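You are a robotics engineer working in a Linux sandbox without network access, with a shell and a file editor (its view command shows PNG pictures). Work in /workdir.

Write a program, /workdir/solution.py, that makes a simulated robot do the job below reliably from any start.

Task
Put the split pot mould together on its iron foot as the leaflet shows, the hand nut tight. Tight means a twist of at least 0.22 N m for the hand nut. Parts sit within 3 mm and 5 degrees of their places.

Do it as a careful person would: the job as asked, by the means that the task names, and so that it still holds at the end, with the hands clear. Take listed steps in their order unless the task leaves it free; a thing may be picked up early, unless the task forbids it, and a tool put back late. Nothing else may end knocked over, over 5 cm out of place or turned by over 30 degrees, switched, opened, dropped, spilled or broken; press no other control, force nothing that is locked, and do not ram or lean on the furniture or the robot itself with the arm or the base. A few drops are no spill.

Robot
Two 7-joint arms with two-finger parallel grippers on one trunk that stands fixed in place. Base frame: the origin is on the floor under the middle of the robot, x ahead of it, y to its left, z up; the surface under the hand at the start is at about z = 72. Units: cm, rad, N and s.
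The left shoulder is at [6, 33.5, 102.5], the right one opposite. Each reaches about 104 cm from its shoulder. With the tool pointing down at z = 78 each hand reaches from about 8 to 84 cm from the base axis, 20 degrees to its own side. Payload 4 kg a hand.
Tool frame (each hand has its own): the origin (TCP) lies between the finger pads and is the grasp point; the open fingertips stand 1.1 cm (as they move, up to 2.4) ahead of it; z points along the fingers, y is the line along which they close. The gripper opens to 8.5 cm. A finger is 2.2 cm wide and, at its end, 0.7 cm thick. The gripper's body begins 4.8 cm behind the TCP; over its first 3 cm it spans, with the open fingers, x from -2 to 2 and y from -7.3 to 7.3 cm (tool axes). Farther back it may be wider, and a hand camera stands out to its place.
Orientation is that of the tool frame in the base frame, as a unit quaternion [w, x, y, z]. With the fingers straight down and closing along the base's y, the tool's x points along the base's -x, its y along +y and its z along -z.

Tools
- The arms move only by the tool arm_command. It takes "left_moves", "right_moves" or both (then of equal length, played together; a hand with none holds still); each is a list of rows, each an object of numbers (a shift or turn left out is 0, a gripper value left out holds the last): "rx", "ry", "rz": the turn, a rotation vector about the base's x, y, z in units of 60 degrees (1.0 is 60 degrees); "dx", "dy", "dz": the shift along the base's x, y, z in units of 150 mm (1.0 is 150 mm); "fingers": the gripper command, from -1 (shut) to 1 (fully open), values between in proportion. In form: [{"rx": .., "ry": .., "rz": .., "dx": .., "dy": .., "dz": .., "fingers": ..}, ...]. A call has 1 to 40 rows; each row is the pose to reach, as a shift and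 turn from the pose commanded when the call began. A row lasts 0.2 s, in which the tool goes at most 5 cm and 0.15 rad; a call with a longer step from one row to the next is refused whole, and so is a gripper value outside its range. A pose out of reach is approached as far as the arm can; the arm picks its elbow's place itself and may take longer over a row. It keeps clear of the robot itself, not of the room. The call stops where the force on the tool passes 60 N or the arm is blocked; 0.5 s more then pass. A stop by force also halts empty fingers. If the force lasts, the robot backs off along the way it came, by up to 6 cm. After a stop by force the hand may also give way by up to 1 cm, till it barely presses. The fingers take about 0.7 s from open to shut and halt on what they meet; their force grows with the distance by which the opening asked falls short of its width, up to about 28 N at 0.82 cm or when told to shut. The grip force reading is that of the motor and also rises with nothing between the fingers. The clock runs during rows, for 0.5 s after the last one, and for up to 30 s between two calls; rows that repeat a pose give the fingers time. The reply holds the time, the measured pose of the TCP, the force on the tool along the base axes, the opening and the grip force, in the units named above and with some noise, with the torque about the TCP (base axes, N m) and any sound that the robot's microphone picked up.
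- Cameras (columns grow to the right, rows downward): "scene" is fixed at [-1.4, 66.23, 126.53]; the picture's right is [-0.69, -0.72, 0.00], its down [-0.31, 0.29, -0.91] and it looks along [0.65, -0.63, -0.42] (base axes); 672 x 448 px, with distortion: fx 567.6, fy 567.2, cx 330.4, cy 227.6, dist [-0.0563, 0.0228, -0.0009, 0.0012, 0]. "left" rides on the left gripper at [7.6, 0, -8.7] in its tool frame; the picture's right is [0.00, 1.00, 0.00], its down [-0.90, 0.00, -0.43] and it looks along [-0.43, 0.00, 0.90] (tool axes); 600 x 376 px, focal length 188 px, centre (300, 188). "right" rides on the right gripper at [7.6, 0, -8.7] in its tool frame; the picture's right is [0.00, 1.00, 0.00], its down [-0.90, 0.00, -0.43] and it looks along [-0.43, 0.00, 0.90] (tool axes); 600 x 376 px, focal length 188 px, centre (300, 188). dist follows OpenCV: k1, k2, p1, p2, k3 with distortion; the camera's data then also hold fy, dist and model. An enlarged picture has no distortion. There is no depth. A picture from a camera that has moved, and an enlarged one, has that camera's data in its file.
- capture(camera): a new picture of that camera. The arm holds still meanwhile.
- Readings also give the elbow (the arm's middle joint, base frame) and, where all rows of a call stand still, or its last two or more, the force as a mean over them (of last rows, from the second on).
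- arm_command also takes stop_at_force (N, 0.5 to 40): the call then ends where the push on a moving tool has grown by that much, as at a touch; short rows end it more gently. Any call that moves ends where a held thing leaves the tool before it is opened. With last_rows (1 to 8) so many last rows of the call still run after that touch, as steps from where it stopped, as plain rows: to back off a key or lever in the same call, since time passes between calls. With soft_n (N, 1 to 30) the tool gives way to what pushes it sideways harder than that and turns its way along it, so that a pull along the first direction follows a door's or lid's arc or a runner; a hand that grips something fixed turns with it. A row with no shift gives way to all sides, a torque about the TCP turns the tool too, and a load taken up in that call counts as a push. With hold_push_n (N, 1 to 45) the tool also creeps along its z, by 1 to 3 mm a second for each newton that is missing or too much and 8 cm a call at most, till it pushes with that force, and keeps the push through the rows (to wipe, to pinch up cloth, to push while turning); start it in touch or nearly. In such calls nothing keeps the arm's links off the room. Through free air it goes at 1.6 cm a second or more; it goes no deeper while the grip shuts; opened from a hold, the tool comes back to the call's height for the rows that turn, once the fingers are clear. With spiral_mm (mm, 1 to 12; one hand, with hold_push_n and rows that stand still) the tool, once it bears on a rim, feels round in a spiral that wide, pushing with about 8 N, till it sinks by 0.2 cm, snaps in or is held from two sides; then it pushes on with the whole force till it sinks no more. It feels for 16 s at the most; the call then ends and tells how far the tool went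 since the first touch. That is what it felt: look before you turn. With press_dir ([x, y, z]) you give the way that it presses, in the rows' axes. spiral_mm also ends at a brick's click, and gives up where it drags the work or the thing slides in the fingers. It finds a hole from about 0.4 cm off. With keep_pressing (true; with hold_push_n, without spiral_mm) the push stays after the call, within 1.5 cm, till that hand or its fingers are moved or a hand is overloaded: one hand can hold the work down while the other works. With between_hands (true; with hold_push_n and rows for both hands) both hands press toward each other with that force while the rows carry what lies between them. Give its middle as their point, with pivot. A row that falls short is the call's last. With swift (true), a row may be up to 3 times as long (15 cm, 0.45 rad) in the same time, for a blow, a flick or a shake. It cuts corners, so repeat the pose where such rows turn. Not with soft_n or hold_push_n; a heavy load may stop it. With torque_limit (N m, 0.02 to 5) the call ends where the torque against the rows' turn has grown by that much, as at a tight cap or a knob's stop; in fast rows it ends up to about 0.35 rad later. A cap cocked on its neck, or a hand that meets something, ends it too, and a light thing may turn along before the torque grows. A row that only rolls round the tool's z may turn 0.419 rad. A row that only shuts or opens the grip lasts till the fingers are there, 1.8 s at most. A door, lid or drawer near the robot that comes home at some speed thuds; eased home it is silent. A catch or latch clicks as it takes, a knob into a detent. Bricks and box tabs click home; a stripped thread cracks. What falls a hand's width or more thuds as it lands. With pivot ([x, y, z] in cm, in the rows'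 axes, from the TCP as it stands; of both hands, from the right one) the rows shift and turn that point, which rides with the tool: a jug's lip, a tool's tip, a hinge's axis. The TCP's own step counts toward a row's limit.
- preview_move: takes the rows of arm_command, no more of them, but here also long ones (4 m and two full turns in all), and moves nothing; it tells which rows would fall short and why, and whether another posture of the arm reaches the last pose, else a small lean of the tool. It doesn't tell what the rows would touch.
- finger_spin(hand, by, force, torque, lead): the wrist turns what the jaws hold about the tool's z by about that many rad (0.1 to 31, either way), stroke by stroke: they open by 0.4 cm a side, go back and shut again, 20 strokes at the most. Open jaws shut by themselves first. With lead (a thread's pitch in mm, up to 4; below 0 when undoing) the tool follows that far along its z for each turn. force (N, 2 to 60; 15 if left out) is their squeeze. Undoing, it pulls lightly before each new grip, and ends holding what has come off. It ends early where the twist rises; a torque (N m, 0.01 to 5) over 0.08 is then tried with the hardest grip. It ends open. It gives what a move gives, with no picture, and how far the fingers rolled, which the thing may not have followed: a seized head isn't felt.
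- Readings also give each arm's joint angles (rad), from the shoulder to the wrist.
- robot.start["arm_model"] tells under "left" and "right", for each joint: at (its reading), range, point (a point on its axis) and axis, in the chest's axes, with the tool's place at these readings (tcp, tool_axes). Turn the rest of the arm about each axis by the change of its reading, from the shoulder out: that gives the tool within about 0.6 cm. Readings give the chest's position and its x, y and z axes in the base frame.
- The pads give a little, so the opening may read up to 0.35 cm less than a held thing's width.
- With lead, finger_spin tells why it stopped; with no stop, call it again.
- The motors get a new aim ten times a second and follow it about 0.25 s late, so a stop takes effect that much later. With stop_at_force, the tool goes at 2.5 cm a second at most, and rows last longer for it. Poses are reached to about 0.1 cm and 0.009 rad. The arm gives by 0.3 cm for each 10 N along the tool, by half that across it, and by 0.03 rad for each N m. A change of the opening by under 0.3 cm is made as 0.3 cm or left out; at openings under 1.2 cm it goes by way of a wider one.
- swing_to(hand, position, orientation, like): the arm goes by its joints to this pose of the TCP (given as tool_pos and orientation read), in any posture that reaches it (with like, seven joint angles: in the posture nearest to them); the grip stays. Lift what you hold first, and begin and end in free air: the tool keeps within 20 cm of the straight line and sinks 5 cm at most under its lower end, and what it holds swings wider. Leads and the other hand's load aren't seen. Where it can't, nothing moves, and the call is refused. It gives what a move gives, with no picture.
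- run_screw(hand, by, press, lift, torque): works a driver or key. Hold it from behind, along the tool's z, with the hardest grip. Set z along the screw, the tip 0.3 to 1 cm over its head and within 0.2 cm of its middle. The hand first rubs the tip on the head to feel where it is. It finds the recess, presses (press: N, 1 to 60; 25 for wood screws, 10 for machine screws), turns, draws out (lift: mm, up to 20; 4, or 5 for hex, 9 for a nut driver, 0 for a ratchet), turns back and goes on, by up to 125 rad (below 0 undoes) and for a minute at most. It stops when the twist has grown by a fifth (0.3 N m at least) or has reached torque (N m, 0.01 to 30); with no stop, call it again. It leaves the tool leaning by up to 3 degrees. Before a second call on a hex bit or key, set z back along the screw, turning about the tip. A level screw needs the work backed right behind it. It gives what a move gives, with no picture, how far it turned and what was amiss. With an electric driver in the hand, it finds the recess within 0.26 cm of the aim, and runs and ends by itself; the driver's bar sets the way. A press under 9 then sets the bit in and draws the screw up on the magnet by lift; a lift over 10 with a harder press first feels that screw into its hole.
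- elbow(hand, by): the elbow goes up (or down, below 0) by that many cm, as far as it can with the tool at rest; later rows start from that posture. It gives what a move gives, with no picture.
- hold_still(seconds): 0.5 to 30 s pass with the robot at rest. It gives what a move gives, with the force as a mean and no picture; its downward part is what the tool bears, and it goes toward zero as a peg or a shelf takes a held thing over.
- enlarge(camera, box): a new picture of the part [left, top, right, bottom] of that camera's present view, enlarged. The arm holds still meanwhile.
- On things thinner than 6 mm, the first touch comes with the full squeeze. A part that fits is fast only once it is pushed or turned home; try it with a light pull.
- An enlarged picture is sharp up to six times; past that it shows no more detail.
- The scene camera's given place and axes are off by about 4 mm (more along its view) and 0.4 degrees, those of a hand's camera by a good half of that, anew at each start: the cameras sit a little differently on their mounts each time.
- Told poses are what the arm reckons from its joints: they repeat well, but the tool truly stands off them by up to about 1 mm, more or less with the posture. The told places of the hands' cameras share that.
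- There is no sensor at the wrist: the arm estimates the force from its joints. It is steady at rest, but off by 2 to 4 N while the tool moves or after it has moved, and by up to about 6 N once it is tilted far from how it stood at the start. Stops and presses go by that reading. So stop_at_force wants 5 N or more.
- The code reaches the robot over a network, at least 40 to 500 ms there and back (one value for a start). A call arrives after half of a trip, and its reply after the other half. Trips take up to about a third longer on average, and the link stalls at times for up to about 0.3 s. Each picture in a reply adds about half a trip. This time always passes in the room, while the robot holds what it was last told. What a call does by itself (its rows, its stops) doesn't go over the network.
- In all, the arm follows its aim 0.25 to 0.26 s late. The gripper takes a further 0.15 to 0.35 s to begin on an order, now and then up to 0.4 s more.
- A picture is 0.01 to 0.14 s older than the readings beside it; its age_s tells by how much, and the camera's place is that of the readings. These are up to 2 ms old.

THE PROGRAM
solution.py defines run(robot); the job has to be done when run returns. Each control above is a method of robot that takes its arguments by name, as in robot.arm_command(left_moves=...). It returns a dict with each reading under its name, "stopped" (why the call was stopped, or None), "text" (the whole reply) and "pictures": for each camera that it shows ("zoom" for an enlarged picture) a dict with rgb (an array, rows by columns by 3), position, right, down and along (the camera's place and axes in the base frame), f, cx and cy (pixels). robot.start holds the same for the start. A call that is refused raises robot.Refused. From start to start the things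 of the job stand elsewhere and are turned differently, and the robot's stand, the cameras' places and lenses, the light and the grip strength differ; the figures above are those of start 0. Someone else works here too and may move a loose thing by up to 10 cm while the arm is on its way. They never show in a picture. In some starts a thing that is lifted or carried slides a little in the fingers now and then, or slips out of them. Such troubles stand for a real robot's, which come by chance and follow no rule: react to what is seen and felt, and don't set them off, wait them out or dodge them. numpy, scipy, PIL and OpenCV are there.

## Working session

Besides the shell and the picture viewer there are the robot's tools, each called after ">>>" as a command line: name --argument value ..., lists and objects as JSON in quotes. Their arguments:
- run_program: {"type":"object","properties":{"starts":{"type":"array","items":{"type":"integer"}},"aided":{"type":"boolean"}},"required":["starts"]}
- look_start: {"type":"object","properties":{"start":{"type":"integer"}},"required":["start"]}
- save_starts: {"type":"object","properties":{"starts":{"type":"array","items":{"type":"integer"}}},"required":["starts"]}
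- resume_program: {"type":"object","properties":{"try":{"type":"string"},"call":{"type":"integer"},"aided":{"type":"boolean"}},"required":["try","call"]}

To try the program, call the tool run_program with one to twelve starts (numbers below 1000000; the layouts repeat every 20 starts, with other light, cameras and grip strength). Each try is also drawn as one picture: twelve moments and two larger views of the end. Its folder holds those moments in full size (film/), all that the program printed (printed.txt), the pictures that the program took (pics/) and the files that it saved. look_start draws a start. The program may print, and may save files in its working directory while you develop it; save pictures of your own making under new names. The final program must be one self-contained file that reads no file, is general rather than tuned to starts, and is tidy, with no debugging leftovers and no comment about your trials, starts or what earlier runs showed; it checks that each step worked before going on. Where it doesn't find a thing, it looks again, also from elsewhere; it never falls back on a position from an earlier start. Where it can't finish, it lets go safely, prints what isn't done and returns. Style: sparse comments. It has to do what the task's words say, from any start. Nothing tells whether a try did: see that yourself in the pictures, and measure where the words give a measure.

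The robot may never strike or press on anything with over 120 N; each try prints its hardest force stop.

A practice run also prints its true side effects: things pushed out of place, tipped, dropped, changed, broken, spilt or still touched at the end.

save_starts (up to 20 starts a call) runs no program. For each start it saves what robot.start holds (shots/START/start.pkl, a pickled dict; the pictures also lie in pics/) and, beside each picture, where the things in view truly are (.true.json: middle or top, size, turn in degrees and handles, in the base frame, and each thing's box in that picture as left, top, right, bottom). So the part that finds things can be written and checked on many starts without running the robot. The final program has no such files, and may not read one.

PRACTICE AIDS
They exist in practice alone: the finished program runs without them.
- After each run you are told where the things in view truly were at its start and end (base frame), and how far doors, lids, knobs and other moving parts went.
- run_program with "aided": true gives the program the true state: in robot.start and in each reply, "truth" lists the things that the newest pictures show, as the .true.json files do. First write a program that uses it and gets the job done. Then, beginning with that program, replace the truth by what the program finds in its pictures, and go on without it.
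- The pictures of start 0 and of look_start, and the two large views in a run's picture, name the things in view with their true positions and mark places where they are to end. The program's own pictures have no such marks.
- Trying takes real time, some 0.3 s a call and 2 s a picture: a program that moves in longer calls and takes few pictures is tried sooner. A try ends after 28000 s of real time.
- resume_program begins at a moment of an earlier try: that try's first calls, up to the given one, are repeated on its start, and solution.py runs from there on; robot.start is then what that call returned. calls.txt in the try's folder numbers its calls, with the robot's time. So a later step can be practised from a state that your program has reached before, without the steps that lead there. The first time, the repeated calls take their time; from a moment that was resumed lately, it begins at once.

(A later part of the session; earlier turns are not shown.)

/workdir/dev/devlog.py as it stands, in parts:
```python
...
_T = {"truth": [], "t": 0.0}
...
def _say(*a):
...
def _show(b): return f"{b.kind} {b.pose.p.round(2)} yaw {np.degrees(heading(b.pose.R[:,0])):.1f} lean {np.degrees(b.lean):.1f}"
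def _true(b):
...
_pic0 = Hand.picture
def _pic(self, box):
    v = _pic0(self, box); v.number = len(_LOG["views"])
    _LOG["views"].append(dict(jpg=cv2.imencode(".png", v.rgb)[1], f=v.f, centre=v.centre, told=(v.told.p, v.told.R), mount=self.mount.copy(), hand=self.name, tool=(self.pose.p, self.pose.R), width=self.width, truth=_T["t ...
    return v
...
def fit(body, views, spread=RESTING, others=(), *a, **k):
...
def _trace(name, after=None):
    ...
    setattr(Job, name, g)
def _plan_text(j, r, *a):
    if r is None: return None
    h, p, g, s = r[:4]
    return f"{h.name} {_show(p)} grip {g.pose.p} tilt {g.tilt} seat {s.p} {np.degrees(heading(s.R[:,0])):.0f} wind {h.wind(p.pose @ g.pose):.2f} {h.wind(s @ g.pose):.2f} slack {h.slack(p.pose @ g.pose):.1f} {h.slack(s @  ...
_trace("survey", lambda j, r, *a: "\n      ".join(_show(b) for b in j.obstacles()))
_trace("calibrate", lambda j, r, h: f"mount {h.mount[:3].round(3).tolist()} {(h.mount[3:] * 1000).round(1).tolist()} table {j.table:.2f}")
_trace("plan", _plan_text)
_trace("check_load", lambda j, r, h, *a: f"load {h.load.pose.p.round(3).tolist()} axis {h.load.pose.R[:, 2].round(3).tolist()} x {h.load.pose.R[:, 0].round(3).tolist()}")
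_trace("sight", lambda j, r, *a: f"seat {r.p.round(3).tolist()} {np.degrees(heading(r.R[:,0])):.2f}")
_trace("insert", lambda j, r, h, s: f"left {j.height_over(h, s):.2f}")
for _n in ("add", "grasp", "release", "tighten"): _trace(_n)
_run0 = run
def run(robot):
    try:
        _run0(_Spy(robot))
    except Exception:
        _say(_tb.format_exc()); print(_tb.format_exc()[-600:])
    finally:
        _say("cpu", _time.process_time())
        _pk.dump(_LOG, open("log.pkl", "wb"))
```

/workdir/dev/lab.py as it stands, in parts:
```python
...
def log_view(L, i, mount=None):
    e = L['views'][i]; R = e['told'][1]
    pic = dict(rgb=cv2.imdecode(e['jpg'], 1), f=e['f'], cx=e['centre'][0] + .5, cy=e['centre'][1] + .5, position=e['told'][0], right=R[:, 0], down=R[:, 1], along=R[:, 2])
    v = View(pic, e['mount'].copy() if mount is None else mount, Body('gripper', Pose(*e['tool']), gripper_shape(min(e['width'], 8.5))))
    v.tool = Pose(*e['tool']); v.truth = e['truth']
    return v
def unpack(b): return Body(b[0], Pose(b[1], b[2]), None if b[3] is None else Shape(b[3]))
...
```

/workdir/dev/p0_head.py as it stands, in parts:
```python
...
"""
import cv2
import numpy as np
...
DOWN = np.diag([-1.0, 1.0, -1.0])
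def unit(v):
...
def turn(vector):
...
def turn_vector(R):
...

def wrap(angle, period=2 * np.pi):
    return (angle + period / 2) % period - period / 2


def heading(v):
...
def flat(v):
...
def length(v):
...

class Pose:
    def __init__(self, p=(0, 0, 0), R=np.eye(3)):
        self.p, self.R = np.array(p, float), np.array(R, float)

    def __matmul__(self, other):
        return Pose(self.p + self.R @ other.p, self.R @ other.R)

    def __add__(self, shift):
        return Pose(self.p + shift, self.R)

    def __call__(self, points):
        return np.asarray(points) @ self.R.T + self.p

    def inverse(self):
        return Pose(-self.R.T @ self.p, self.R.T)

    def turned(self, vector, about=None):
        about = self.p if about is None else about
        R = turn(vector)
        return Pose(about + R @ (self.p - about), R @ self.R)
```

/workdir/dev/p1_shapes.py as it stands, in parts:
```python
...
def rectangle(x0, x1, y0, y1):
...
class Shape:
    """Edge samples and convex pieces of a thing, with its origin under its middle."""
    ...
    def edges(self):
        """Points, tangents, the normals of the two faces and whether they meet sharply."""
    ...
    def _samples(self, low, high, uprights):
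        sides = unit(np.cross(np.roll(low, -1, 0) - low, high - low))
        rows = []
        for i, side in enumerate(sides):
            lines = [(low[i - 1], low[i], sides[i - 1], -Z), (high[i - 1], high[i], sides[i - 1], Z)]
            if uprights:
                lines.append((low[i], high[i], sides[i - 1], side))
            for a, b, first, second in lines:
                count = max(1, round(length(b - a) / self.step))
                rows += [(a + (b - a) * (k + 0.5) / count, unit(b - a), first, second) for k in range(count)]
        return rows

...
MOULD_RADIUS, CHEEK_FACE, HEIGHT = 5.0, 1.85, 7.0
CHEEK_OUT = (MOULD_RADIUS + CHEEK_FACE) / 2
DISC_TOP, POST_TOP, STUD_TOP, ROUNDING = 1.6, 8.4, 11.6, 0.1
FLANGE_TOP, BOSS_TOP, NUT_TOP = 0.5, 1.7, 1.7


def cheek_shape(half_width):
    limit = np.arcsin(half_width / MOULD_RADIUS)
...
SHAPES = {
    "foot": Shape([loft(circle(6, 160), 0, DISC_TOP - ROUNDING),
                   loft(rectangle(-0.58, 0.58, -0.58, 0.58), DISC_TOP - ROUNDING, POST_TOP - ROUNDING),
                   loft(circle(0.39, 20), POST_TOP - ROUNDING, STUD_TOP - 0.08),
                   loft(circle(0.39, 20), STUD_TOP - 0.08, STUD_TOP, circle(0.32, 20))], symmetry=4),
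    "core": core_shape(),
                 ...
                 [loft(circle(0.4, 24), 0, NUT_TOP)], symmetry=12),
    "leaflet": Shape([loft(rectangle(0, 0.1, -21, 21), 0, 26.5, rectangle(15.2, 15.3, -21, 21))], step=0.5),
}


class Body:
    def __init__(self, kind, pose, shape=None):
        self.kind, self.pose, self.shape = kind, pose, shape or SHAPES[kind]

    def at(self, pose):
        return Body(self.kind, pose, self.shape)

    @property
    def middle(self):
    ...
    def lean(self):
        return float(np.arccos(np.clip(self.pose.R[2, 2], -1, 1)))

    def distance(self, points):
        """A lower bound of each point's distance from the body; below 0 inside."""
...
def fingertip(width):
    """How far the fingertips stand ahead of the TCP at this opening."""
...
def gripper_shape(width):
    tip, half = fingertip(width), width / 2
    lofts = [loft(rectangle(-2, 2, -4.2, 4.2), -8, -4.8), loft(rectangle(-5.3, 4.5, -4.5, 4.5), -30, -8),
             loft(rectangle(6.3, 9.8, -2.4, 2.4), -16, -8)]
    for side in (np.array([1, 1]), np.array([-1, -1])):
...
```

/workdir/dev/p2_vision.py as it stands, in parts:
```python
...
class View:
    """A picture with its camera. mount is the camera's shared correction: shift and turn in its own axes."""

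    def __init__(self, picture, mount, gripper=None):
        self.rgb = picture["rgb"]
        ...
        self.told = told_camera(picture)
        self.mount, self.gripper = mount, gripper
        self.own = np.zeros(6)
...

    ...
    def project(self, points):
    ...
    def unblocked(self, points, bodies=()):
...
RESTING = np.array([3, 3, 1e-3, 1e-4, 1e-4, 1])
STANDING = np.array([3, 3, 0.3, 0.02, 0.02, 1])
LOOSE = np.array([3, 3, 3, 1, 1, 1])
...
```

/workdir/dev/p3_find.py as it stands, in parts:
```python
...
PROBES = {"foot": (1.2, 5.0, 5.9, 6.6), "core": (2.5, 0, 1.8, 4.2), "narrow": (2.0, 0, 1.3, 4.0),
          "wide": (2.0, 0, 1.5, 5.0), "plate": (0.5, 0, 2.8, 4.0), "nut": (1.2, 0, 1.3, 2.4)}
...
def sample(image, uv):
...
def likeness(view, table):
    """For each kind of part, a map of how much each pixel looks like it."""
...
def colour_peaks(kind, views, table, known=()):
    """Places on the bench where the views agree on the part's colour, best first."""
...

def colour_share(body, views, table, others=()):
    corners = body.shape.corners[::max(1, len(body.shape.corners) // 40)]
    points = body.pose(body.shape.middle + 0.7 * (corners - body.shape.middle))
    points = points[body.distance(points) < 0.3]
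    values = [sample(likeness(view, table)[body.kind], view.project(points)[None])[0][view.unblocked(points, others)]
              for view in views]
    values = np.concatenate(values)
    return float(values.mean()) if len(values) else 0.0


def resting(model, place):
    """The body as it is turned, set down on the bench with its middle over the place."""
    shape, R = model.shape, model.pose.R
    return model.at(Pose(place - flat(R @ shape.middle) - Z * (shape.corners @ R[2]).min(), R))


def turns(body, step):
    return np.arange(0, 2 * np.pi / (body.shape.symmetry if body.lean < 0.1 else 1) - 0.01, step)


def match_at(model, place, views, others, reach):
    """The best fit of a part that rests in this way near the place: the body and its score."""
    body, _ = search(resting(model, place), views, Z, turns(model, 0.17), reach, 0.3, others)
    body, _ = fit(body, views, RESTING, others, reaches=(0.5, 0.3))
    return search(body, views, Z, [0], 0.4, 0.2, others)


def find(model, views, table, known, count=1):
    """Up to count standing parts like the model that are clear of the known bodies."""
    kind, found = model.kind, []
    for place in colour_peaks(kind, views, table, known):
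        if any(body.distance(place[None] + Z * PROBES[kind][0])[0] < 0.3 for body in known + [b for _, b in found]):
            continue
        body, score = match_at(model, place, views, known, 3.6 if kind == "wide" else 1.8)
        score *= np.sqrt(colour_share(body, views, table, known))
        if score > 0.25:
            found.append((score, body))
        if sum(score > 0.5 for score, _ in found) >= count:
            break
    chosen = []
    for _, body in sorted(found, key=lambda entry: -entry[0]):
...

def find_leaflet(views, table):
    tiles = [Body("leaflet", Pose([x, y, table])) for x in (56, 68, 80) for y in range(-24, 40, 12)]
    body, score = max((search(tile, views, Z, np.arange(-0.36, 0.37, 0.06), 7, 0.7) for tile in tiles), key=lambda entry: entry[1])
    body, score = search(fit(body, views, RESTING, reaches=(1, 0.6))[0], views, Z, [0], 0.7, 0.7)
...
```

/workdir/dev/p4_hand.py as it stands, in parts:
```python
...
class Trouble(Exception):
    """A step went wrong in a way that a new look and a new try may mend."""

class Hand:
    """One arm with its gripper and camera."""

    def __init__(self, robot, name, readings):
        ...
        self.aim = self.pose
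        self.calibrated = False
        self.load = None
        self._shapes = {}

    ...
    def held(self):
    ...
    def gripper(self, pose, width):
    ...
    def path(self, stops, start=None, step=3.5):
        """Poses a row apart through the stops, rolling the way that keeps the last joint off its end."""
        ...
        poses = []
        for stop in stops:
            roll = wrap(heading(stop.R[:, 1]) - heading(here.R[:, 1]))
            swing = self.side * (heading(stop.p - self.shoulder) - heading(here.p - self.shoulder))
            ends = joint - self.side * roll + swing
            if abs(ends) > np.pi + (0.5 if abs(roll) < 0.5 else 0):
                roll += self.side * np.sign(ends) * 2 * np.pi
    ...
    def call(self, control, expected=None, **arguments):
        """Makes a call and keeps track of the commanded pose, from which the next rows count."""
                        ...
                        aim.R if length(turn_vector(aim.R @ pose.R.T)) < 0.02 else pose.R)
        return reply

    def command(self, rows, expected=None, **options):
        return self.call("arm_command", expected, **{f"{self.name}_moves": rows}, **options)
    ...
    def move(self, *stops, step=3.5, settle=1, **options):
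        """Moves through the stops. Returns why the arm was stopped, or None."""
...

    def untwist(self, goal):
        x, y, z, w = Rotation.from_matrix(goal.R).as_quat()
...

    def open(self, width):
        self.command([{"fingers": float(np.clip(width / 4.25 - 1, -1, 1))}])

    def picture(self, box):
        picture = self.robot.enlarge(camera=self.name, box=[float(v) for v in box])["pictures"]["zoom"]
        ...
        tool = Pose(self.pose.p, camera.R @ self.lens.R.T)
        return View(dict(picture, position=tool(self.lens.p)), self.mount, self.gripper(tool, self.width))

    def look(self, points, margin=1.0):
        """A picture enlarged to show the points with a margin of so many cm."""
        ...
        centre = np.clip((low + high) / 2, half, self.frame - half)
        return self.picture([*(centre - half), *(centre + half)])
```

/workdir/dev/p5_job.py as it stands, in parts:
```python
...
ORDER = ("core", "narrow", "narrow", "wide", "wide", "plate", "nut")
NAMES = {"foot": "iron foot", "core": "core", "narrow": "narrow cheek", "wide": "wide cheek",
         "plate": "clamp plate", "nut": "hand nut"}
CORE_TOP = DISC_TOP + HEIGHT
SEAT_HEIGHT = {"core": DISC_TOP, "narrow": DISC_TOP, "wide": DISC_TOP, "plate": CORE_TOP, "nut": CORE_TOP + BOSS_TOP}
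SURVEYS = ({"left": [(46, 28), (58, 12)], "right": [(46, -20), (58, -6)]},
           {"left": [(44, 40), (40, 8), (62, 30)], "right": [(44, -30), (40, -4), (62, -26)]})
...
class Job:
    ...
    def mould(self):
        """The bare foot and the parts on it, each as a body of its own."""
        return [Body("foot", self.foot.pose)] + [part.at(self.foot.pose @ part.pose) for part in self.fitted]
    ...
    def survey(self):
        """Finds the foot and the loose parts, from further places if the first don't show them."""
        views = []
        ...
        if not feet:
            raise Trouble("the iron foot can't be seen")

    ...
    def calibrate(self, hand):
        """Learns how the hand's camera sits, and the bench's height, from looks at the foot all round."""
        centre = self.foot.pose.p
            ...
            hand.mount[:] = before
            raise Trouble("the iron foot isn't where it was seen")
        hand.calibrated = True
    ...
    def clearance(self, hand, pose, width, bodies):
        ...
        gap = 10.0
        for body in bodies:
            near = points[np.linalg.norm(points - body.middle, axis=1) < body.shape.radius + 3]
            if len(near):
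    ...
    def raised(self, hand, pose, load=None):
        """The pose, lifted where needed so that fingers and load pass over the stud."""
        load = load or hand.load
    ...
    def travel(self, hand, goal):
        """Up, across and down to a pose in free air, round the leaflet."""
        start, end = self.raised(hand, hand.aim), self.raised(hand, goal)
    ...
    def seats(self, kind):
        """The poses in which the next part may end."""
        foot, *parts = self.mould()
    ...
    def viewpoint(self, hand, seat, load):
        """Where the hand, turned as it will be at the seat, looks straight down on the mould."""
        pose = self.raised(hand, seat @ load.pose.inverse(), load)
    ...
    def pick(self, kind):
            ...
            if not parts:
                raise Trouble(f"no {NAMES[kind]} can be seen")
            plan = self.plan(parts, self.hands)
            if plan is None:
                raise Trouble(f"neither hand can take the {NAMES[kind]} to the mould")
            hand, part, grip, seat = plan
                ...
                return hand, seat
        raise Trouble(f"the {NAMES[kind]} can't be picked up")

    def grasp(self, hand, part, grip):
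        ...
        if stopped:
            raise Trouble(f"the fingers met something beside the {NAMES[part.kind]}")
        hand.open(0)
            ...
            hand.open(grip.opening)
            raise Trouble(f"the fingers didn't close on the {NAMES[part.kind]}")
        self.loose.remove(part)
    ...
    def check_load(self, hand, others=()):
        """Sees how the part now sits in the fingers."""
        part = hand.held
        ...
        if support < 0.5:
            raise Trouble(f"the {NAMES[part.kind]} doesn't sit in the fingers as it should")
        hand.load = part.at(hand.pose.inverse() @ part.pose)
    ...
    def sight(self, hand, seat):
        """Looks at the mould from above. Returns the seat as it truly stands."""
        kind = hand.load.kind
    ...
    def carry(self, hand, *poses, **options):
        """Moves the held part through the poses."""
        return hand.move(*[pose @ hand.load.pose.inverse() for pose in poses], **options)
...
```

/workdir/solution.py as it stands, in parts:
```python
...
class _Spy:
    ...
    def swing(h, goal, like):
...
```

View /tmp/m.png

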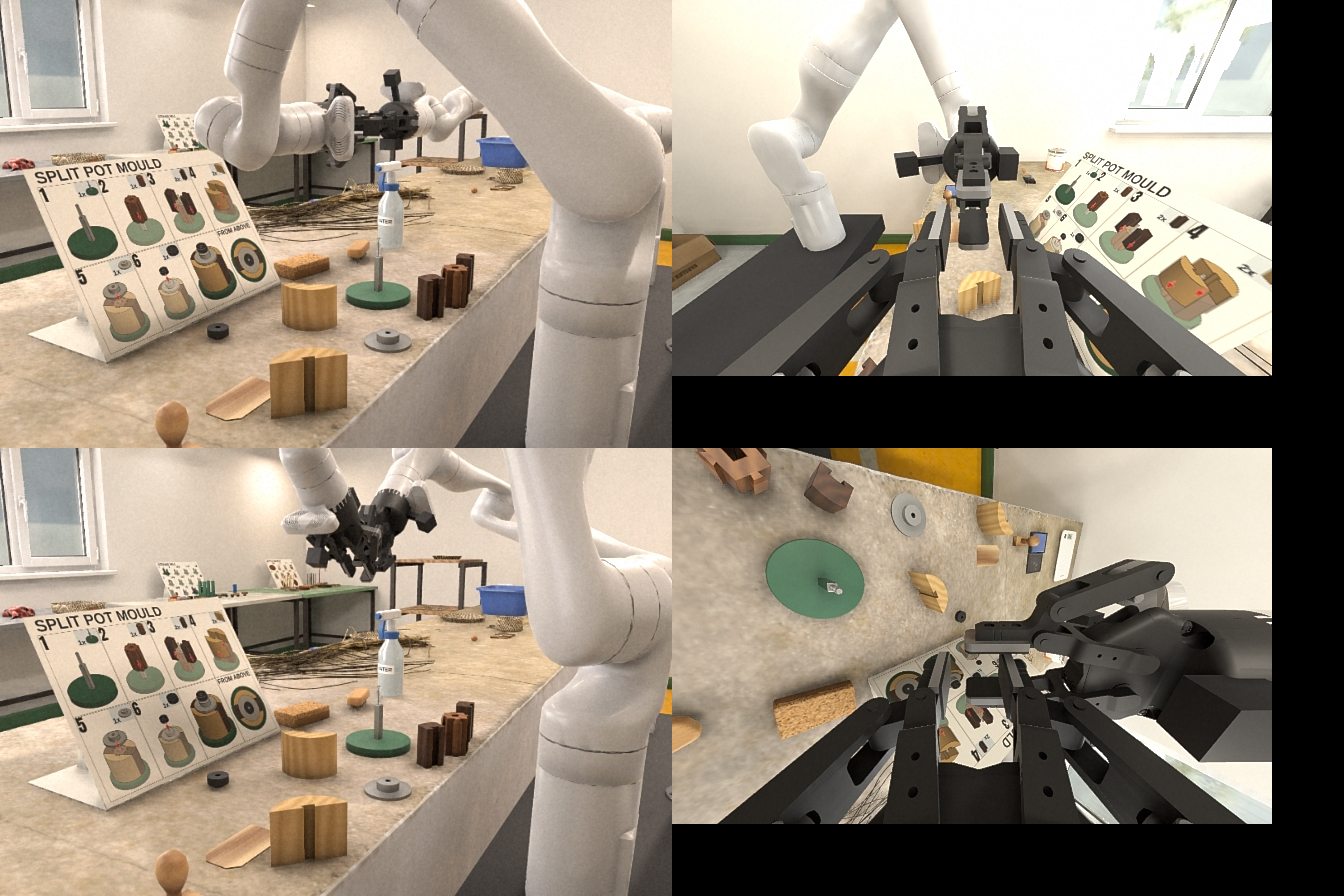

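```bash
cd /workdir/runs; grep -A14 "> tighten" 012_start4/dev.txt | grep -v "TEXT" | cut -c1-300; grep -v "TEXT" 013_start4/dev.txt | cut -c1-300 | head -14; python -c "import scipy, cv2, numpy; print(scipy.__version__, cv2.__version__, numpy.__version__)"; grep -h "^\[.*> survey" -A0 014_start0/dev.txt 014_start1/dev.txt 014_start19/dev.txt
```

```text
[156 298s] > tighten left
[157 363s]    finger_spin l {'by': 31, 'force': 15, 'torque': 0.4, 'lead': 1.25} [45.54 -2.53 85.84] F [-0.4  2.5  0.5] M [-0.42 -0.08  0.1 ] w 5.08 j7 2.838  fingers rolled=15.359 strokes=6
[158 423s]    finger_spin l {'by': 31, 'force': 15, 'torque': 0.4, 'lead': 1.25} [45.57 -2.61 85.64] F [ 0.  -1.  -0.8] M [0.03 0.16 0.06] w 5.08 j7 2.813  fingers rolled=12.566 strokes=5
[159 485s]    finger_spin l {'by': 31, 'force': 15, 'torque': 0.4, 'lead': 1.25} [45.56 -2.6  85.49] F [-2.  -0.1  0.1] M [ 0.   -0.2   0.28] w 5.05 j7 2.801  fingers rolled=12.566 strokes=5
[160 511s]    finger_spin l {'by': 31, 'force': 15, 'torque': 0.4, 'lead': 1.25} [45.51 -2.5  85.56] F [-1.1  0.   0.2] M [-0.07  0.06  0.1 ] w 5.08 j7 0.206 STOP the twist at the wrist rose to the torque asked for fingers rolled=1.047 strokes=2
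[160 511s] > release left
[161 512s]    cmd1 l  [45.51 -2.5  85.56] F [-1.1  0.   0.2] M [-0.07  0.05  0.11] w 5.97 j7 0.206 
[162 514s]    cmd3 l  [45.51 -2.49 87.77] F [-1.7  0.6 -2.4] M [-0.18 -0.22  0.03] w 5.97 j7 0.211 
[163 514s] fit/measure/add v[54] nut [45.57 -2.51 82.31] yaw -38.8 lean 0.5 support 0.87 | true [45.5, -2.5] z[82.3, 84.0] yaw 51.0 tilt 0
[163 514s] cpu 25.423869033
start [45.76 -2.57 86.33] yaw -256.4 F [0.2, -0.2, 0.8] M [-0.21, 0.1, -0.08] w 3.4 j7 0.567 298.1 stopped in row 6 (left hand): the force on the tool changed by as much as was asked; the commanded pose now lies on the row's line, as far along as the tool got None None [('iron moul', 72.0, -12.0), (
spin [45.62 -2.61 85.97] yaw -256.4 F [-0.6, -1.3, 0.4] M [0.04, -0.06, -0.03] w 5.08 j7 0.513 331.1 None 6.283 4 [('iron moul', 72.0, -12.0), ('dovetaile', 73.6, -12.0), ('clamp pla', 80.6, 93.0), ('hand nut', 83.0, -117.0)]
spin [45.62 -2.54 85.84] yaw -256.9 F [-0.7, -0.1, -0.7] M [0.04, 0.13, -0.09] w 5.08 j7 0.501 365.1 None 6.283 4 [('iron moul', 72.0, -12.0), ('dovetaile', 73.6, -12.0), ('clamp pla', 80.6, 93.0), ('hand nut', 82.9, -115.0)]
spin [45.62 -2.51 85.65] yaw -257.1 F [0.1, 1.2, 1.0] M [-0.3, 0.0, -0.02] w 5.08 j7 0.48 427.2 None 12.566 6 [('iron moul', 72.0, -12.0), ('dovetaile', 73.6, -12.0), ('clamp pla', 80.6, 93.0), ('hand nut', 82.6, -100.0)]
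spin [45.59 -2.47 85.44] yaw -257.4 F [-0.6, 1.8, -0.8] M [-0.32, 0.03, 0.04] w 4.75 j7 0.485 489.9 None 12.566 6 [('iron moul', 72.0, -12.0), ('dovetaile', 73.6, -12.0), ('clamp pla', 80.6, 93.0), ('hand nut', 82.4, -100.0)]
spin [45.61 -2.48 85.42] yaw -262.8 F [-1.4, 0.7, -1.4] M [0.08, -0.01, 0.21] w 4.75 j7 0.569 516.9 the twist at the wrist rose to the torque asked for 3.019 4 [('iron moul', 72.0, -12.0), ('dovetaile', 73.6, -12.0), ('clamp pla', 80.6, 93.0), ('hand nut', 82.3, 74.0)]
tq 0.22 [45.61 -2.45 85.43] yaw -269.2 F [-0.9, 0.0, 0.5] M [-0.12, -0.16, -0.12] w 4.75 j7 0.663 529.9 the twist at the wrist rose to the torque asked for 0.035 2 [('iron moul', 72.0, -12.0), ('dovetaile', 73.6, -12.0), ('clamp pla', 80.6, 93.0), ('hand nut', 82.3, 67.0)]
tq 0.3 [45.62 -2.42 85.44] yaw 82.9 F [-0.6, 1.4, -0.2] M [-0.3, 0.22, 0.16] w 4.75 j7 0.775 542.3 the twist at the wrist rose to the torque asked for 0.017 2 [('iron moul', 72.0, -12.0), ('dovetaile', 73.6, -12.0), ('clamp pla', 80.6, 93.0), ('hand nut', 82.3, 59.0)]
tq 0.4 [45.65 -2.35 85.45] yaw 73.7 F [-2.0, -0.1, 0.2] M [-0.03, -0.21, 0.26] w 4.75 j7 0.909 554.8 the twist at the wrist rose to the torque asked for 0.035 2 [('iron moul', 72.0, -12.0), ('dovetaile', 73.6, -12.0), ('clamp pla', 80.6, 93.0), ('hand nut', 82.3, 51.0)]
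tq 0.5 [45.66 -2.35 85.45] yaw 63.8 F [1.2, 0.8, 0.4] M [-0.13, 0.3, 0.18] w 4.75 j7 1.054 567.4 the twist at the wrist rose to the torque asked for 0.017 2 [('iron moul', 72.0, -13.0), ('dovetaile', 73.6, -12.0), ('clamp pla', 80.6, 93.0), ('hand nut', 82.3, 41.0)]
tq 0.6 [45.66 -2.48 85.46] yaw -22.0 F [-0.9, -1.9, 0.8] M [0.23, 0.13, -0.04] w 4.69 j7 2.316 576.2 None 1.501 2 [('iron moul', 72.0, -26.0), ('dovetaile', 73.6, -25.0), ('clamp pla', 80.6, 80.0), ('hand nut', 82.3, 21.0)]
tq 0.8 [45.56 -2.16 85.52] yaw -47.0 F [-0.3, 0.5, -0.1] M [-0.05, 0.13, 0.03] w 5.05 j7 2.697 592.7 None 1.501 2 [('iron moul', 72.0, -36.0), ('dovetaile', 73.6, -36.0), ('clamp pla', 80.6, 69.0), ('hand nut', 82.3, 10.0)]
shut [45.57 -2.17 85.53] yaw -47.0 F [-0.4, -0.3, 0.0] M [0.06, 0.08, -0.05] w 3.33 j7 2.697 594.6 None None None [('iron moul', 72.0, -36.0), ('dovetaile', 73.6, -36.0), ('clamp pla', 80.6, 69.0), ('hand nut', 82.3, 10.0)]
turn [45.54 -2.15 85.53] yaw -48.5 F [-0.1, 0.3, 1.3] M [0.2, -0.01, 0.16] w 3.33 j7 2.716 595.9 None None None [('iron moul', 72.0, -36.0), ('dovetaile', 73.6, -36.0), ('clamp pla', 80.6, 69.0), ('hand nut', 82.3, 10.0)]
1.16.1 4.12.0 2.3.5
[0 0s] > survey
--
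[122 269s] > survey
--
[151 345s] > survey
--
[0 0s] > survey
--
[154 294s] > survey
--
[181 356s] > survey
--
[0 0s] > survey
--
[157 345s] > survey
--
[185 416s] > survey
```

```bash
cd /workdir/dev; mkdir -p old; cp p*.py devlog.py old/; python - <<'E'
import re
def sub(f, a, b, n=1):
    s = open(f).read(); assert s.count(a) >= 1, (f, a); open(f, 'w').write(s.replace(a, b) if n == 0 else s.replace(a, b, n))

sub('p0_head.py', '''def wrap(angle''', '''def onto(a, b):
    """The shortest turn that takes direction a to direction b."""
    axis = np.cross(a, b)
    if length(axis) < 1e-6:
        axis = np.cross(a, X if abs(a[0]) < 0.7 else Y)
    return turn(unit(axis) * angle_between(a, b))


def angle_between(a, b):
    return float(np.arccos(np.clip(np.dot(a, b), -1, 1)))


def spin_between(before, after):
    """The part of the turn between two orientations that goes about the vertical."""
    R = after @ before.T
    return float(np.arctan2(R[1, 0] - R[0, 1], R[0, 0] + R[1, 1]))


def wrap(angle''')
sub('p0_head.py', '''class Pose:''', '''def first(entry):
    return entry[0]


def second(entry):
    return entry[1]


class Pose:''')

sub('p1_shapes.py', "for a, b, first, second in lines:", "for a, b, *faces in lines:")
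sub('p1_shapes.py', "unit(b - a), first, second) for k", "unit(b - a), *faces) for k")
sub('p1_shapes.py', '''        return float(np.arccos(np.clip(self.pose.R[2, 2], -1, 1)))
''', '''        return angle_between(self.pose.R[:, 2], Z)

    @property
    def corners(self):
        return self.pose(self.shape.corners)

    def inner_points(self):
        points = self.middle + 0.7 * (self.corners[::max(1, len(self.corners) // 40)] - self.middle)
        return points[self.distance(points) < 0.3]

    def overlaps(self, others):
        points = self.inner_points()
        return any((other.distance(points) < -0.1).mean() > 0.1 for other in others)
''')
sub('p1_shapes.py', "rectangle(6.3, 9.8, -2.4, 2.4), -16, -8)]", "rectangle(6.3, 9.8, -2.4, 2.4), -24, -8)]")

sub('p2_vision.py', "def __init__(self, picture, mount, gripper=None):", "def __init__(self, picture, mount, gripper=None, load=None):")
sub('p2_vision.py', "self.mount, self.gripper = mount, gripper", "self.mount, self.gripper, self.load = mount, gripper, load")
sub('p2_vision.py', "        for body in bodies:\n            free[free]", "        for body in [*bodies, self.load] if self.load else bodies:\n            free[free]")

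s = open('p3_find.py').read()
i, j = s.index('def colour_share'), s.index('def find_leaflet')
s = s[:i] + '''def colour_share(body, views, table, others=()):
    points = body.inner_points()
    values = [sample(likeness(view, table)[body.kind], view.project(points)[None])[0][view.unblocked(points, others)]
              for view in views]
    values = np.concatenate(values)
    return float(values.mean()) if len(values) else 0.0


def lying(kind, up):
    return Body(kind, Pose(R=onto(up, Z)))


def rests(kind):
    """The part in each way that it can rest on the level."""
    ups = {"core": [Z, -Z, X, turn(Z * CORE_FLAT) @ X, turn(-Z * CORE_FLAT) @ X], "narrow": [Z, X, -X, Y],
           "wide": [Z, X, -X], "plate": [Z, -Z], "nut": [Z, -Z, turn(Z * np.pi / 12) @ X]}[kind]
    return [lying(kind, up) for up in ups]


def leanings(kind):
    """The part tilted in all ways, as when it leans on something. A cheek's two ends are alike."""
    symmetry = SHAPES[kind].symmetry
    return [lying(kind, turn(Z * bearing) @ turn(Y * tilt) @ Z)
            for tilt in np.arange(0.35, 1.6 if kind in CHEEKS else 3.0, 0.35)
            for bearing in np.arange(0, 2 * np.pi / symmetry, 0.35 / np.sin(tilt))]


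def resting(model, place):
    """The body as it is turned, set down with its middle over the place."""
    shape, R = model.shape, model.pose.R
    return model.at(Pose(place - flat(R @ shape.middle) - Z * (shape.corners @ R[2]).min(), R))


def turns(body, step):
    return np.arange(0, 2 * np.pi / (body.shape.symmetry if abs(body.pose.R[2, 2]) > 0.99 else 1) - 0.01, step)


def match_at(model, place, views, others, reach, spread=RESTING):
    """The best fit of a part that lies in this way near the place: the body and its score."""
    body, _ = search(resting(model, place), views, Z, turns(model, 0.17), reach, 0.3, others)
    body, _ = fit(body, views, spread, others, reaches=(0.5, 0.3))
    return search(body, views, Z, [0], 0.4, 0.2, others)


def sightings(models, places, views, table, known, reach):
    """For each place, the model that matches best there and how sure that is."""
    for place in places:
        matches = [match_at(model, place, views, known, reach) for model in models]
        scored = [(body, max(score, 0) * np.sqrt(colour_share(body, views, table, known)))
                  for body, score in matches if not body.overlaps(known)]
        if scored:
            yield max(scored, key=second)


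def free_peaks(kind, views, table, known):
    return [place for place in colour_peaks(kind, views, table, known)
            if all(body.distance(place[None] + Z * PROBES[kind][0])[0] > 0.3 for body in known)]


def find(kind, views, table, known, count=1):
    """Up to count standing parts of this kind that are clear of the known bodies."""
    found = []
    places = free_peaks(kind, views, table, known)
    for body, score in sightings([Body(kind, Pose())], places, views, table, known, 3.6 if kind == "wide" else 1.8):
        twins = [entry for entry in found if length(entry[0].middle - body.middle) < 2.8]
        if score > max([0.25, *map(second, twins)]):
            found = [entry for entry in found if entry not in twins] + [(body, score)]
        if sum(score > 0.5 for _, score in found) >= count:
            break
    return [body for body, _ in sorted(found, key=second, reverse=True)[:count]]


def identify(kind, place, views, table, known):
    """The part near the place, in whatever way it lies, as close views from several sides show it; or None."""
    fits = []
    for models in (rests(kind), leanings(kind)):
        matches = sorted((match_at(model, place, views, known, 2.7, LOOSE) for model in models), key=second)
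        fits += [fit(body, views, LOOSE, known) for body, _ in matches[-8:]]
        fits = [(body, support) for body, support in fits
                if support > 0.55 and body.corners[:, 2].min() > table - 0.2 and not body.overlaps(known)]
        if any(support > 0.85 for _, support in fits):
            break
    if not fits:
        return None
    body = max(fits, key=second)[0]
    if kind in CHEEKS and body.lean > np.pi / 2:
        return body.at(body.pose.turned(body.pose.R[:, 0] * np.pi, body.middle))
    return body


''' + s[j:].replace("key=lambda entry: entry[1]", "key=second")
open('p3_find.py', 'w').write(s)
sub('p1_shapes.py', "FLANGE_TOP, BOSS_TOP, NUT_TOP = 0.5, 1.7, 1.7\n", """FLANGE_TOP, BOSS_TOP, NUT_TOP = 0.5, 1.7, 1.7
CORE_FLAT = np.arctan(0.6)  # The core also rests on a dovetail and the corner beside it, turned by this much.
CHEEKS = ("narrow", "wide")
""")

# ---- hand
sub('p4_hand.py', '''class Hand:''', '''def tilt(pose):
    return angle_between(pose.R[:, 2], -Z)


class Hand:''')
sub('p4_hand.py', '''        self.calibrated = False
        self.load = None
''', '''        self.calibrated = self.meeting = False
        self.load = self.grip = self.rest = None
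''')
sub('p4_hand.py', "roll = wrap(heading(stop.R[:, 1]) - heading(here.R[:, 1]))", "roll = spin_between(here.R, stop.R)")
sub('p4_hand.py', "            if abs(ends) > np.pi + (0.5 if abs(roll) < 0.5 else 0):", "            if abs(ends) > np.pi + (0.5 if abs(roll) < 0.5 else 0) and not self.meeting:")
sub('p4_hand.py', '''        return reply

''', '''        if self.load and (self.width < self.grip.width - 1.2 or "left the tool" in (reply["stopped"] or "")):
            kind, self.load = self.load.kind, None
            raise Trouble(f"the {NAMES[kind]} slipped out of the fingers")
        return reply

''')
s = open('p4_hand.py').read()
i, j = s.index('    def untwist'), s.index('    def open')
s = s[:i] + '''    def swing(self, goal, last_joint):
        x, y, z, w = Rotation.from_matrix(goal.R).as_quat()
        self.call("swing_to", hand=self.name, position=goal.p.tolist(), orientation=[float(v) for v in (w, x, y, z)],
                  like=[0, 0.4, -0.3, 1.4, 0.1, 1.4, float(last_joint)])

    def go(self, *stops):
        """Moves through free air, and makes sure that it got there."""
        stopped = self.move(*stops, settle=2)
        if stopped:
            raise Trouble(f"the {self.name} arm was stopped on its way: {stopped}")
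        if length(self.pose.p - stops[-1].p) > 0.6 or length(turn_vector(stops[-1].R @ self.pose.R.T)) > 0.06:
            raise Trouble(f"the {self.name} arm doesn't reach {stops[-1].p.round(1)}")

''' + s[j:]
s = s.replace("    def picture(self, box):", "    def picture(self, box, at_load=False):")
s = s.replace("        return View(dict(picture, position=tool(self.lens.p)), self.mount, self.gripper(tool, self.width))",
              "        return View(dict(picture, position=tool(self.lens.p)), self.mount, self.gripper(tool, self.width),\n                    self.held if self.load and not at_load else None)")
s = s.replace("    def look(self, points, margin=1.0):", "    def look(self, points, margin=1.0, at_load=False):")
s = s.replace("*(centre + half)])", "*(centre + half)], at_load)")
open('p4_hand.py', 'w').write(s)
sub('p1_shapes.py', "class Body:", '''NAMES = {"foot": "iron foot", "core": "core", "narrow": "narrow cheek", "wide": "wide cheek",
         "plate": "clamp plate", "nut": "hand nut"}


class Body:''')
sub('p1_shapes.py', '''step=0.5),
}


NAMES''', '''step=0.5),
}
NAMES''')
E
rm p5_job.py
cat > p5_plan.py <<'E'
# ---------------------------------------------------------------- planning

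ORDER = ("core", "narrow", "narrow", "wide", "wide", "plate", "nut")
CORE_TOP = DISC_TOP + HEIGHT
SEAT_HEIGHT = {"core": DISC_TOP, "narrow": DISC_TOP, "wide": DISC_TOP, "plate": CORE_TOP, "nut": CORE_TOP + BOSS_TOP}
MOST_TILT = 0.65


def upright(place, yaw):
    return Pose(place, turn(Z * yaw))


def yaw_of(body):
    return heading(body.pose.R[:, 0])


class Grip:
    """A way to hold a part: the tool's pose in the part's frame, with the fingertips depth past the centre."""

    def __init__(self, centre, R, width, depth=0.0, from_top=False):
        self.centre, self.width, self.from_top = np.array(centre, float), width, from_top
        self.pose = Pose(self.centre + R[:, 2] * (depth - fingertip(width)), R)
        self.opening = min(width + 1.4, 8.5)


def top_grips(kind):
    """The grips in which a part can be put on the mould."""
    quarter = np.pi / 2
    ways = {"core": [((0, 0, HEIGHT - 2.6), k * quarter, 4.8) for k in range(4)],
            "narrow": [((-0.1, 0, HEIGHT - 2.6), yaw, 3.6) for yaw in (0, np.pi)],
            "wide": [((-0.03, y, HEIGHT - 1.6), yaw, 3.09) for y in (-1.9, 1.9) for yaw in (-quarter, quarter)],
            "plate": [((0, 0, FLANGE_TOP + 0.2), k * np.pi / 6, 3.4) for k in range(12)],
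            "nut": [((0, 0, 0.35), (k + 0.5) * np.pi / 6, 3.28) for k in range(12)]}[kind]
    return [Grip(tips + Z * 1.1 * abs(np.sin(pitch)), turn(Z * yaw) @ DOWN @ turn(Y * pitch), width, from_top=True)
            for tips, yaw, width in ways for pitch in ((0,) if kind == "nut" else (0, -0.25, 0.25))]


def side_grips(kind):
    """Grips from all round, for a part that doesn't stand upright."""
    def across(angle):
        return turn(Z * angle) @ X

    ends = (1.5, 3.5, 5.5)
    pinches = {
        "core": [((0, 0, z), across(k * np.pi / 2 + angle), width, 1.0) for z in ends for k in (0, 1)
                 for angle, width in ((0, 4.8), (CORE_FLAT, 4.94), (-CORE_FLAT, 4.94))],
        "narrow": [((-0.15, 0, z), Y, 3.6, 1.1) for z in ends] + [((0, 0, z), X, 3.15, 1.3) for z in ends],
        "wide": [((-0.15, y, HEIGHT / 2), Z, HEIGHT, 1.1) for y in (-2.2, 0, 2.2)]
                + [((-0.03, y, z), X, 3.09, 0.9) for y in (-1.9, 1.9) for z in ends],
        "plate": [((0, 0, FLANGE_TOP / 2), across(k * np.pi / 12), 7.2, 0.7) for k in range(12)],
        "nut": [((0, 0, 0.95), across((k + 0.5) * np.pi / 6), 3.28, 0.45) for k in range(6)]}[kind]
    return [Grip(centre, onto(Y, sign * axis) @ turn(Y * k * np.pi / 12), width, depth)
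            for centre, axis, width, depth in pinches for sign in (1, -1) for k in range(24)]


def clearance(gripper, bodies):
    points = gripper.pose(gripper.shape.edges()[0])
    gap = 10.0
    for body in bodies:
        near = points[np.linalg.norm(points - body.middle, axis=1) < body.shape.radius + 3]
        if len(near):
            gap = min(gap, body.distance(near).min(), gripper.distance(body.pose(body.shape.edges()[0][::8])).min())
    return gap


def crowding(gripper, bodies):
    gap = clearance(gripper, bodies)
    return np.inf if gap < 0.25 else 3 * max(0, 1.5 - gap) ** 2


def strain(hand, pose):
    if tilt(pose) > MOST_TILT:
        return np.inf
    slack, wind = hand.slack(pose), abs(hand.wind(pose))
    if slack < 0.6 or wind > 2.8:
        return np.inf
    return 0.3 * max(0, 5 - slack) ** 2 + 8 * max(0, wind - 2.0) ** 2 + 4 * tilt(pose)


def cheapest(options, further_cost):
    """Of options that begin with their cost, the least costly one once its further cost is added; or None."""
    best = None
    for cost, *option in sorted(options, key=first):
        if not cost < (best[0] if best else np.inf):
            break
        cost += further_cost(*option)
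        if cost < (best[0] if best else np.inf):
            best = cost, *option
    return best


class Bench:
    """What stands where, and what each way of handling a part would cost."""

    def __init__(self, hands):
        self.hands = hands
        self.table = 72.0
        self.leaflet = self.foot = None
        self.loose, self.fitted, self.homes = [], [], []

    def other(self, hand):
        return self.hands[self.hands[0] is hand]

    def mould(self):
        """The bare foot and the parts on it, each as a body of its own."""
        return [Body("foot", self.foot.pose)] + [part.at(self.foot.pose @ part.pose) for part in self.fitted]

    def obstacles(self, *but):
        return [body for body in (self.leaflet, self.foot, *self.loose) if body and body not in but]

    def note_fitted(self, part):
        self.fitted.append(part.at(self.foot.pose.inverse() @ part.pose))
        lofts = [(body.pose(low), body.pose(high)) for body in self.fitted for low, high in body.shape.lofts]
        self.foot = Body("foot", self.foot.pose, Shape(SHAPES["foot"].lofts + lofts))

    def missing(self):
        """The kinds of the parts whose places aren't known."""
        kinds = list(ORDER[len(self.fitted):])
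        for part in self.loose + [hand.load for hand in self.hands if hand.load]:
            kinds.remove(part.kind)
        return kinds

    def seats(self, kind):
        """The poses in which the next part may end."""
        foot, *parts = self.mould()
        place = foot.pose.p + Z * SEAT_HEIGHT[kind]
        if kind == "core":
            return [upright(place, yaw_of(foot) + k * np.pi / 2) for k in range(4)]
        if kind not in CHEEKS:
            return [upright(place, k * np.pi / 6) for k in range(12)]
        core, *cheeks = parts
        seats = [upright(place, yaw_of(core) + k * np.pi / 2) @ Pose(X * CHEEK_OUT) for k in range(4)]
        seats = [seat for seat in seats if all(length(seat.p - cheek.pose.p) > 2 for cheek in cheeks)]
        return [seat for seat in seats if len(cheeks) != 1 or length(seat.p - cheeks[0].pose.p) > 6]

    def seat_under(self, part, height):
        """The seat on which the part stands, or within this height straight over which; or None."""
        for seat in self.seats(part.kind):
            off = seat.inverse() @ part.pose
            turned = part.kind in ("core", *CHEEKS) and abs(heading(off.R[:, 0])) > 0.2
            if length(off.p[:2]) < 0.45 and -0.3 < off.p[2] < height and part.lean < 0.1 and not turned:
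                return seat
        return None

    def raised(self, pose, load):
        """The pose, lifted where needed so that fingers and load pass over the stud."""
        lowest = pose.p[2] - 3.0
        if load:
            lowest = min(lowest, load.at(pose @ load.pose).corners[:, 2].min())
        return pose + Z * max(0.0, self.table + STUD_TOP + 1.2 - lowest)

    def viewpoint(self, hand, seat, load):
        """Where the hand, turned as it will be at the seat, looks straight down on the mould."""
        pose = self.raised(seat @ load.pose.inverse(), load)
        lens = pose(hand.lens.p)
        ahead = unit(flat(lens - pose.p))
        reaches = (load.at(pose @ load.pose).corners - lens) @ ahead
        return pose + (flat(self.foot.pose.p - lens) - ahead * max(0, reaches.max() + 3.5))

    def free_pose_near(self, hand, goal):
        for radius in range(0, 31, 2):
            for angle in np.arange(12 if radius else 1) * np.pi / 6:
                pose = goal + turn(Z * angle) @ X * radius
                if hand.slack(pose) > 2 and clearance(hand.gripper(pose, hand.width), self.obstacles()) > 2:
                    return pose
        raise Trouble(f"the {hand.name} arm finds no room near {goal.p.round(1)}")

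    def take_cost(self, hand, part, grip):
        take = part.pose @ grip.pose
        cost = strain(hand, take)
        if np.isinf(cost) or hand.gripper(take, grip.width).corners[:, 2].min() < self.table + 0.12:
            return np.inf
        if not grip.from_top and clearance(hand.gripper(take, grip.width + 0.6), [part]) < 0.1:
            return np.inf
        cost = max(cost, strain(hand, self.raised(take, part.at(grip.pose.inverse()))))
        cost += crowding(hand.gripper(take, grip.opening), self.obstacles(part))
        return cost + 0.02 * abs(take.p[1] - hand.shoulder[1]) + (not hand.calibrated)

    def put_cost(self, hand, seat, load, width):
        put, view = seat @ load.pose.inverse(), self.viewpoint(hand, seat, load)
        cost = max(strain(hand, pose) for pose in (put, self.raised(put, load), view))
        if np.isinf(cost):
            return cost
        others = [body for body in self.obstacles(self.foot) if length(flat(body.middle - seat.p)) > 3]
        return cost + crowding(hand.gripper(put, width + 1), others) + crowding(hand.gripper(view, width), others)

    def easiest_seat(self, hand, load, width, start):
        """The cost of taking the load from the start pose to the seat that suits it best, and that seat."""
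        options = [(0.1 * abs(hand.wind(seat @ load.pose.inverse()) - hand.wind(start)), seat) for seat in self.seats(load.kind)]
        return cheapest(options, lambda seat: self.put_cost(hand, seat, load, width)) or (np.inf, None)

    def receiving_grips(self, hand, kind):
        """The top grips in which this hand could fit the part, each after its cost."""
        start = Pose(self.foot.pose.p, turn(Z * hand.side * np.pi / 2) @ DOWN)
        return [(self.easiest_seat(hand, Body(kind, grip.pose.inverse()), grip.width, start)[0], grip) for grip in top_grips(kind)]

    def passing_cost(self, giver, hold, width, grip):
        """How much the grippers crowd each other while the other hand takes a part over."""
        cost = 0.0
        for back, away in ((0, 0), (3, 0), (0, 3)):
            taking = self.other(giver).gripper(grip.pose @ Pose(-Z * back), grip.opening)
            cost = max(cost, crowding(taking, [giver.gripper(hold @ Pose(-Z * away), width + 0.8)]))
            if np.isinf(cost):
                break
        return cost

    def plan(self, parts):
        """The easiest hand, part and grip: straight to a seat if that can be, else by the other hand or a free place."""
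        kind = parts[0].kind

        def options(grips):
            return [(self.take_cost(hand, part, grip), hand, part, grip) for hand in self.hands for part in parts for grip in grips]

        def seating(hand, part, grip):
            return self.easiest_seat(hand, part.at(grip.pose.inverse()), grip.width, part.pose @ grip.pose)[0]

        def passing(hand, _, grip):
            found = cheapest(receiving[hand], lambda taken: self.passing_cost(hand, grip.pose, grip.width, taken))
            return found[0] if found else 40

        best = cheapest(options(top_grips(kind)), seating)
        if best is None:
            receiving = {hand: self.receiving_grips(self.other(hand), kind) for hand in self.hands}
            best = cheapest(options(top_grips(kind) + side_grips(kind)), passing)
        if best is None:
            raise Trouble(f"neither hand can take the {NAMES[kind]}")
        return best[1:]

    def free_place(self, hand):
        """Where the held part can go back on the bench, lying as it did."""
        options = []
        for home in self.homes:
            for yaw in np.arange(8) * np.pi / 4:
                part = resting(hand.load.at(Pose(R=turn(Z * yaw) @ hand.rest)), flat(home) + Z * self.table)
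                gap = min(body.distance(part.corners).min() for body in self.obstacles())
                options.append((5 * max(0, 3 - gap) ** 2 if gap > 0.5 and not part.overlaps(self.obstacles()) else np.inf, part))
        best = cheapest(options, lambda part: self.take_cost(hand, part, hand.grip))
        if best is None:
            raise Trouble(f"there is no free place for the {NAMES[hand.load.kind]}")
        return best[1]


E
cat > p6_job.py <<'E'
# ---------------------------------------------------------------- the job

SURVEYS = ({"left": [(46, 28), (58, 12)], "right": [(46, -20), (58, -6)]},
           {"left": [(44, 40), (40, 8), (62, 30)], "right": [(44, -30), (40, -4), (62, -26)]})
# Roll, height, offset and tilt of the hand.
CALIBRATION_VIEWS = ((1.0, 30, 7.6, 0), (1.0, 18, 0, 0), (2.0, 18, 7.6, 0), (3.1, 18, 4, 0.35), (3.1, 18, 1, -0.3), (4.2, 18, 5, 0))
CLOSE_VIEWS = ((0.9, 16, -4, 0), (2.0, 16, 6, 0), (2.7, 16, -4, 0), (4.5, 16, -4, 0))
IN_HAND = np.array([0.5, 0.5, 0.5, 0.1, 0.1, 0.1])
ON_SEAT = np.array([0.05, 0.05, 0.5, 0.01, 0.01, 0.1])
THREAD_START, PITCH_MM = 0.8, 1.25
RUN_DOWN_TWIST, FINAL_TWIST = 0.15, 0.36


class Job(Bench):
    def __init__(self, robot):
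        readings = dict(robot.start)
        super().__init__([Hand(robot, name, readings) for name in ("left", "right")])
        self.robot = robot

    # ---- moving about

    def travel(self, hand, goal):
        """Up, across and down to a pose in free air, round the leaflet."""
        start, end = self.raised(hand.aim, hand.load), self.raised(goal, hand.load)
        leaflet = [self.leaflet] if self.leaflet else []
        back = -self.leaflet.pose.R[:, 0] if self.leaflet else -X
        for detour in (0, 4, 8, 12, 16):
            across = hand.path([start + detour * back, end + detour * back, end], start)
            if all(hand.slack(pose) > 0 and clearance(hand.gripper(pose, hand.width), leaflet) > 1.5 for pose in across[1:-2]):
                break
        else:
            detour = 0
        hand.go(start, start + detour * back, end + detour * back, end, goal)

    def park(self, hand):
        goal = Pose([44, 46 * hand.side, self.table + 34], turn(Z * 1.3 * hand.side) @ DOWN)
        if hand.meeting:
            back = hand.aim @ Pose(-Z * 7)
            hand.move(back, back + Y * (24 * hand.side - back.p[1]))
        elif length(hand.pose.p - goal.p) > 2:
            self.travel(hand, goal)
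        if hand.meeting or hand.twisted:
            hand.swing(goal, hand.wind(goal))
        hand.meeting = False

    def take_turn(self, hand):
        self.park(self.other(hand))
        if hand.meeting or hand.twisted:
            self.park(hand)

    # ---- looking

    def look_round(self, hand, body, stations, margin):
        centre = flat(body.middle) + Z * body.corners[:, 2].min()
        outward = heading(centre - hand.shoulder)
        views = []
        for roll, height, aside, pitch in stations:
            R = turn(Z * (outward + hand.side * roll)) @ DOWN
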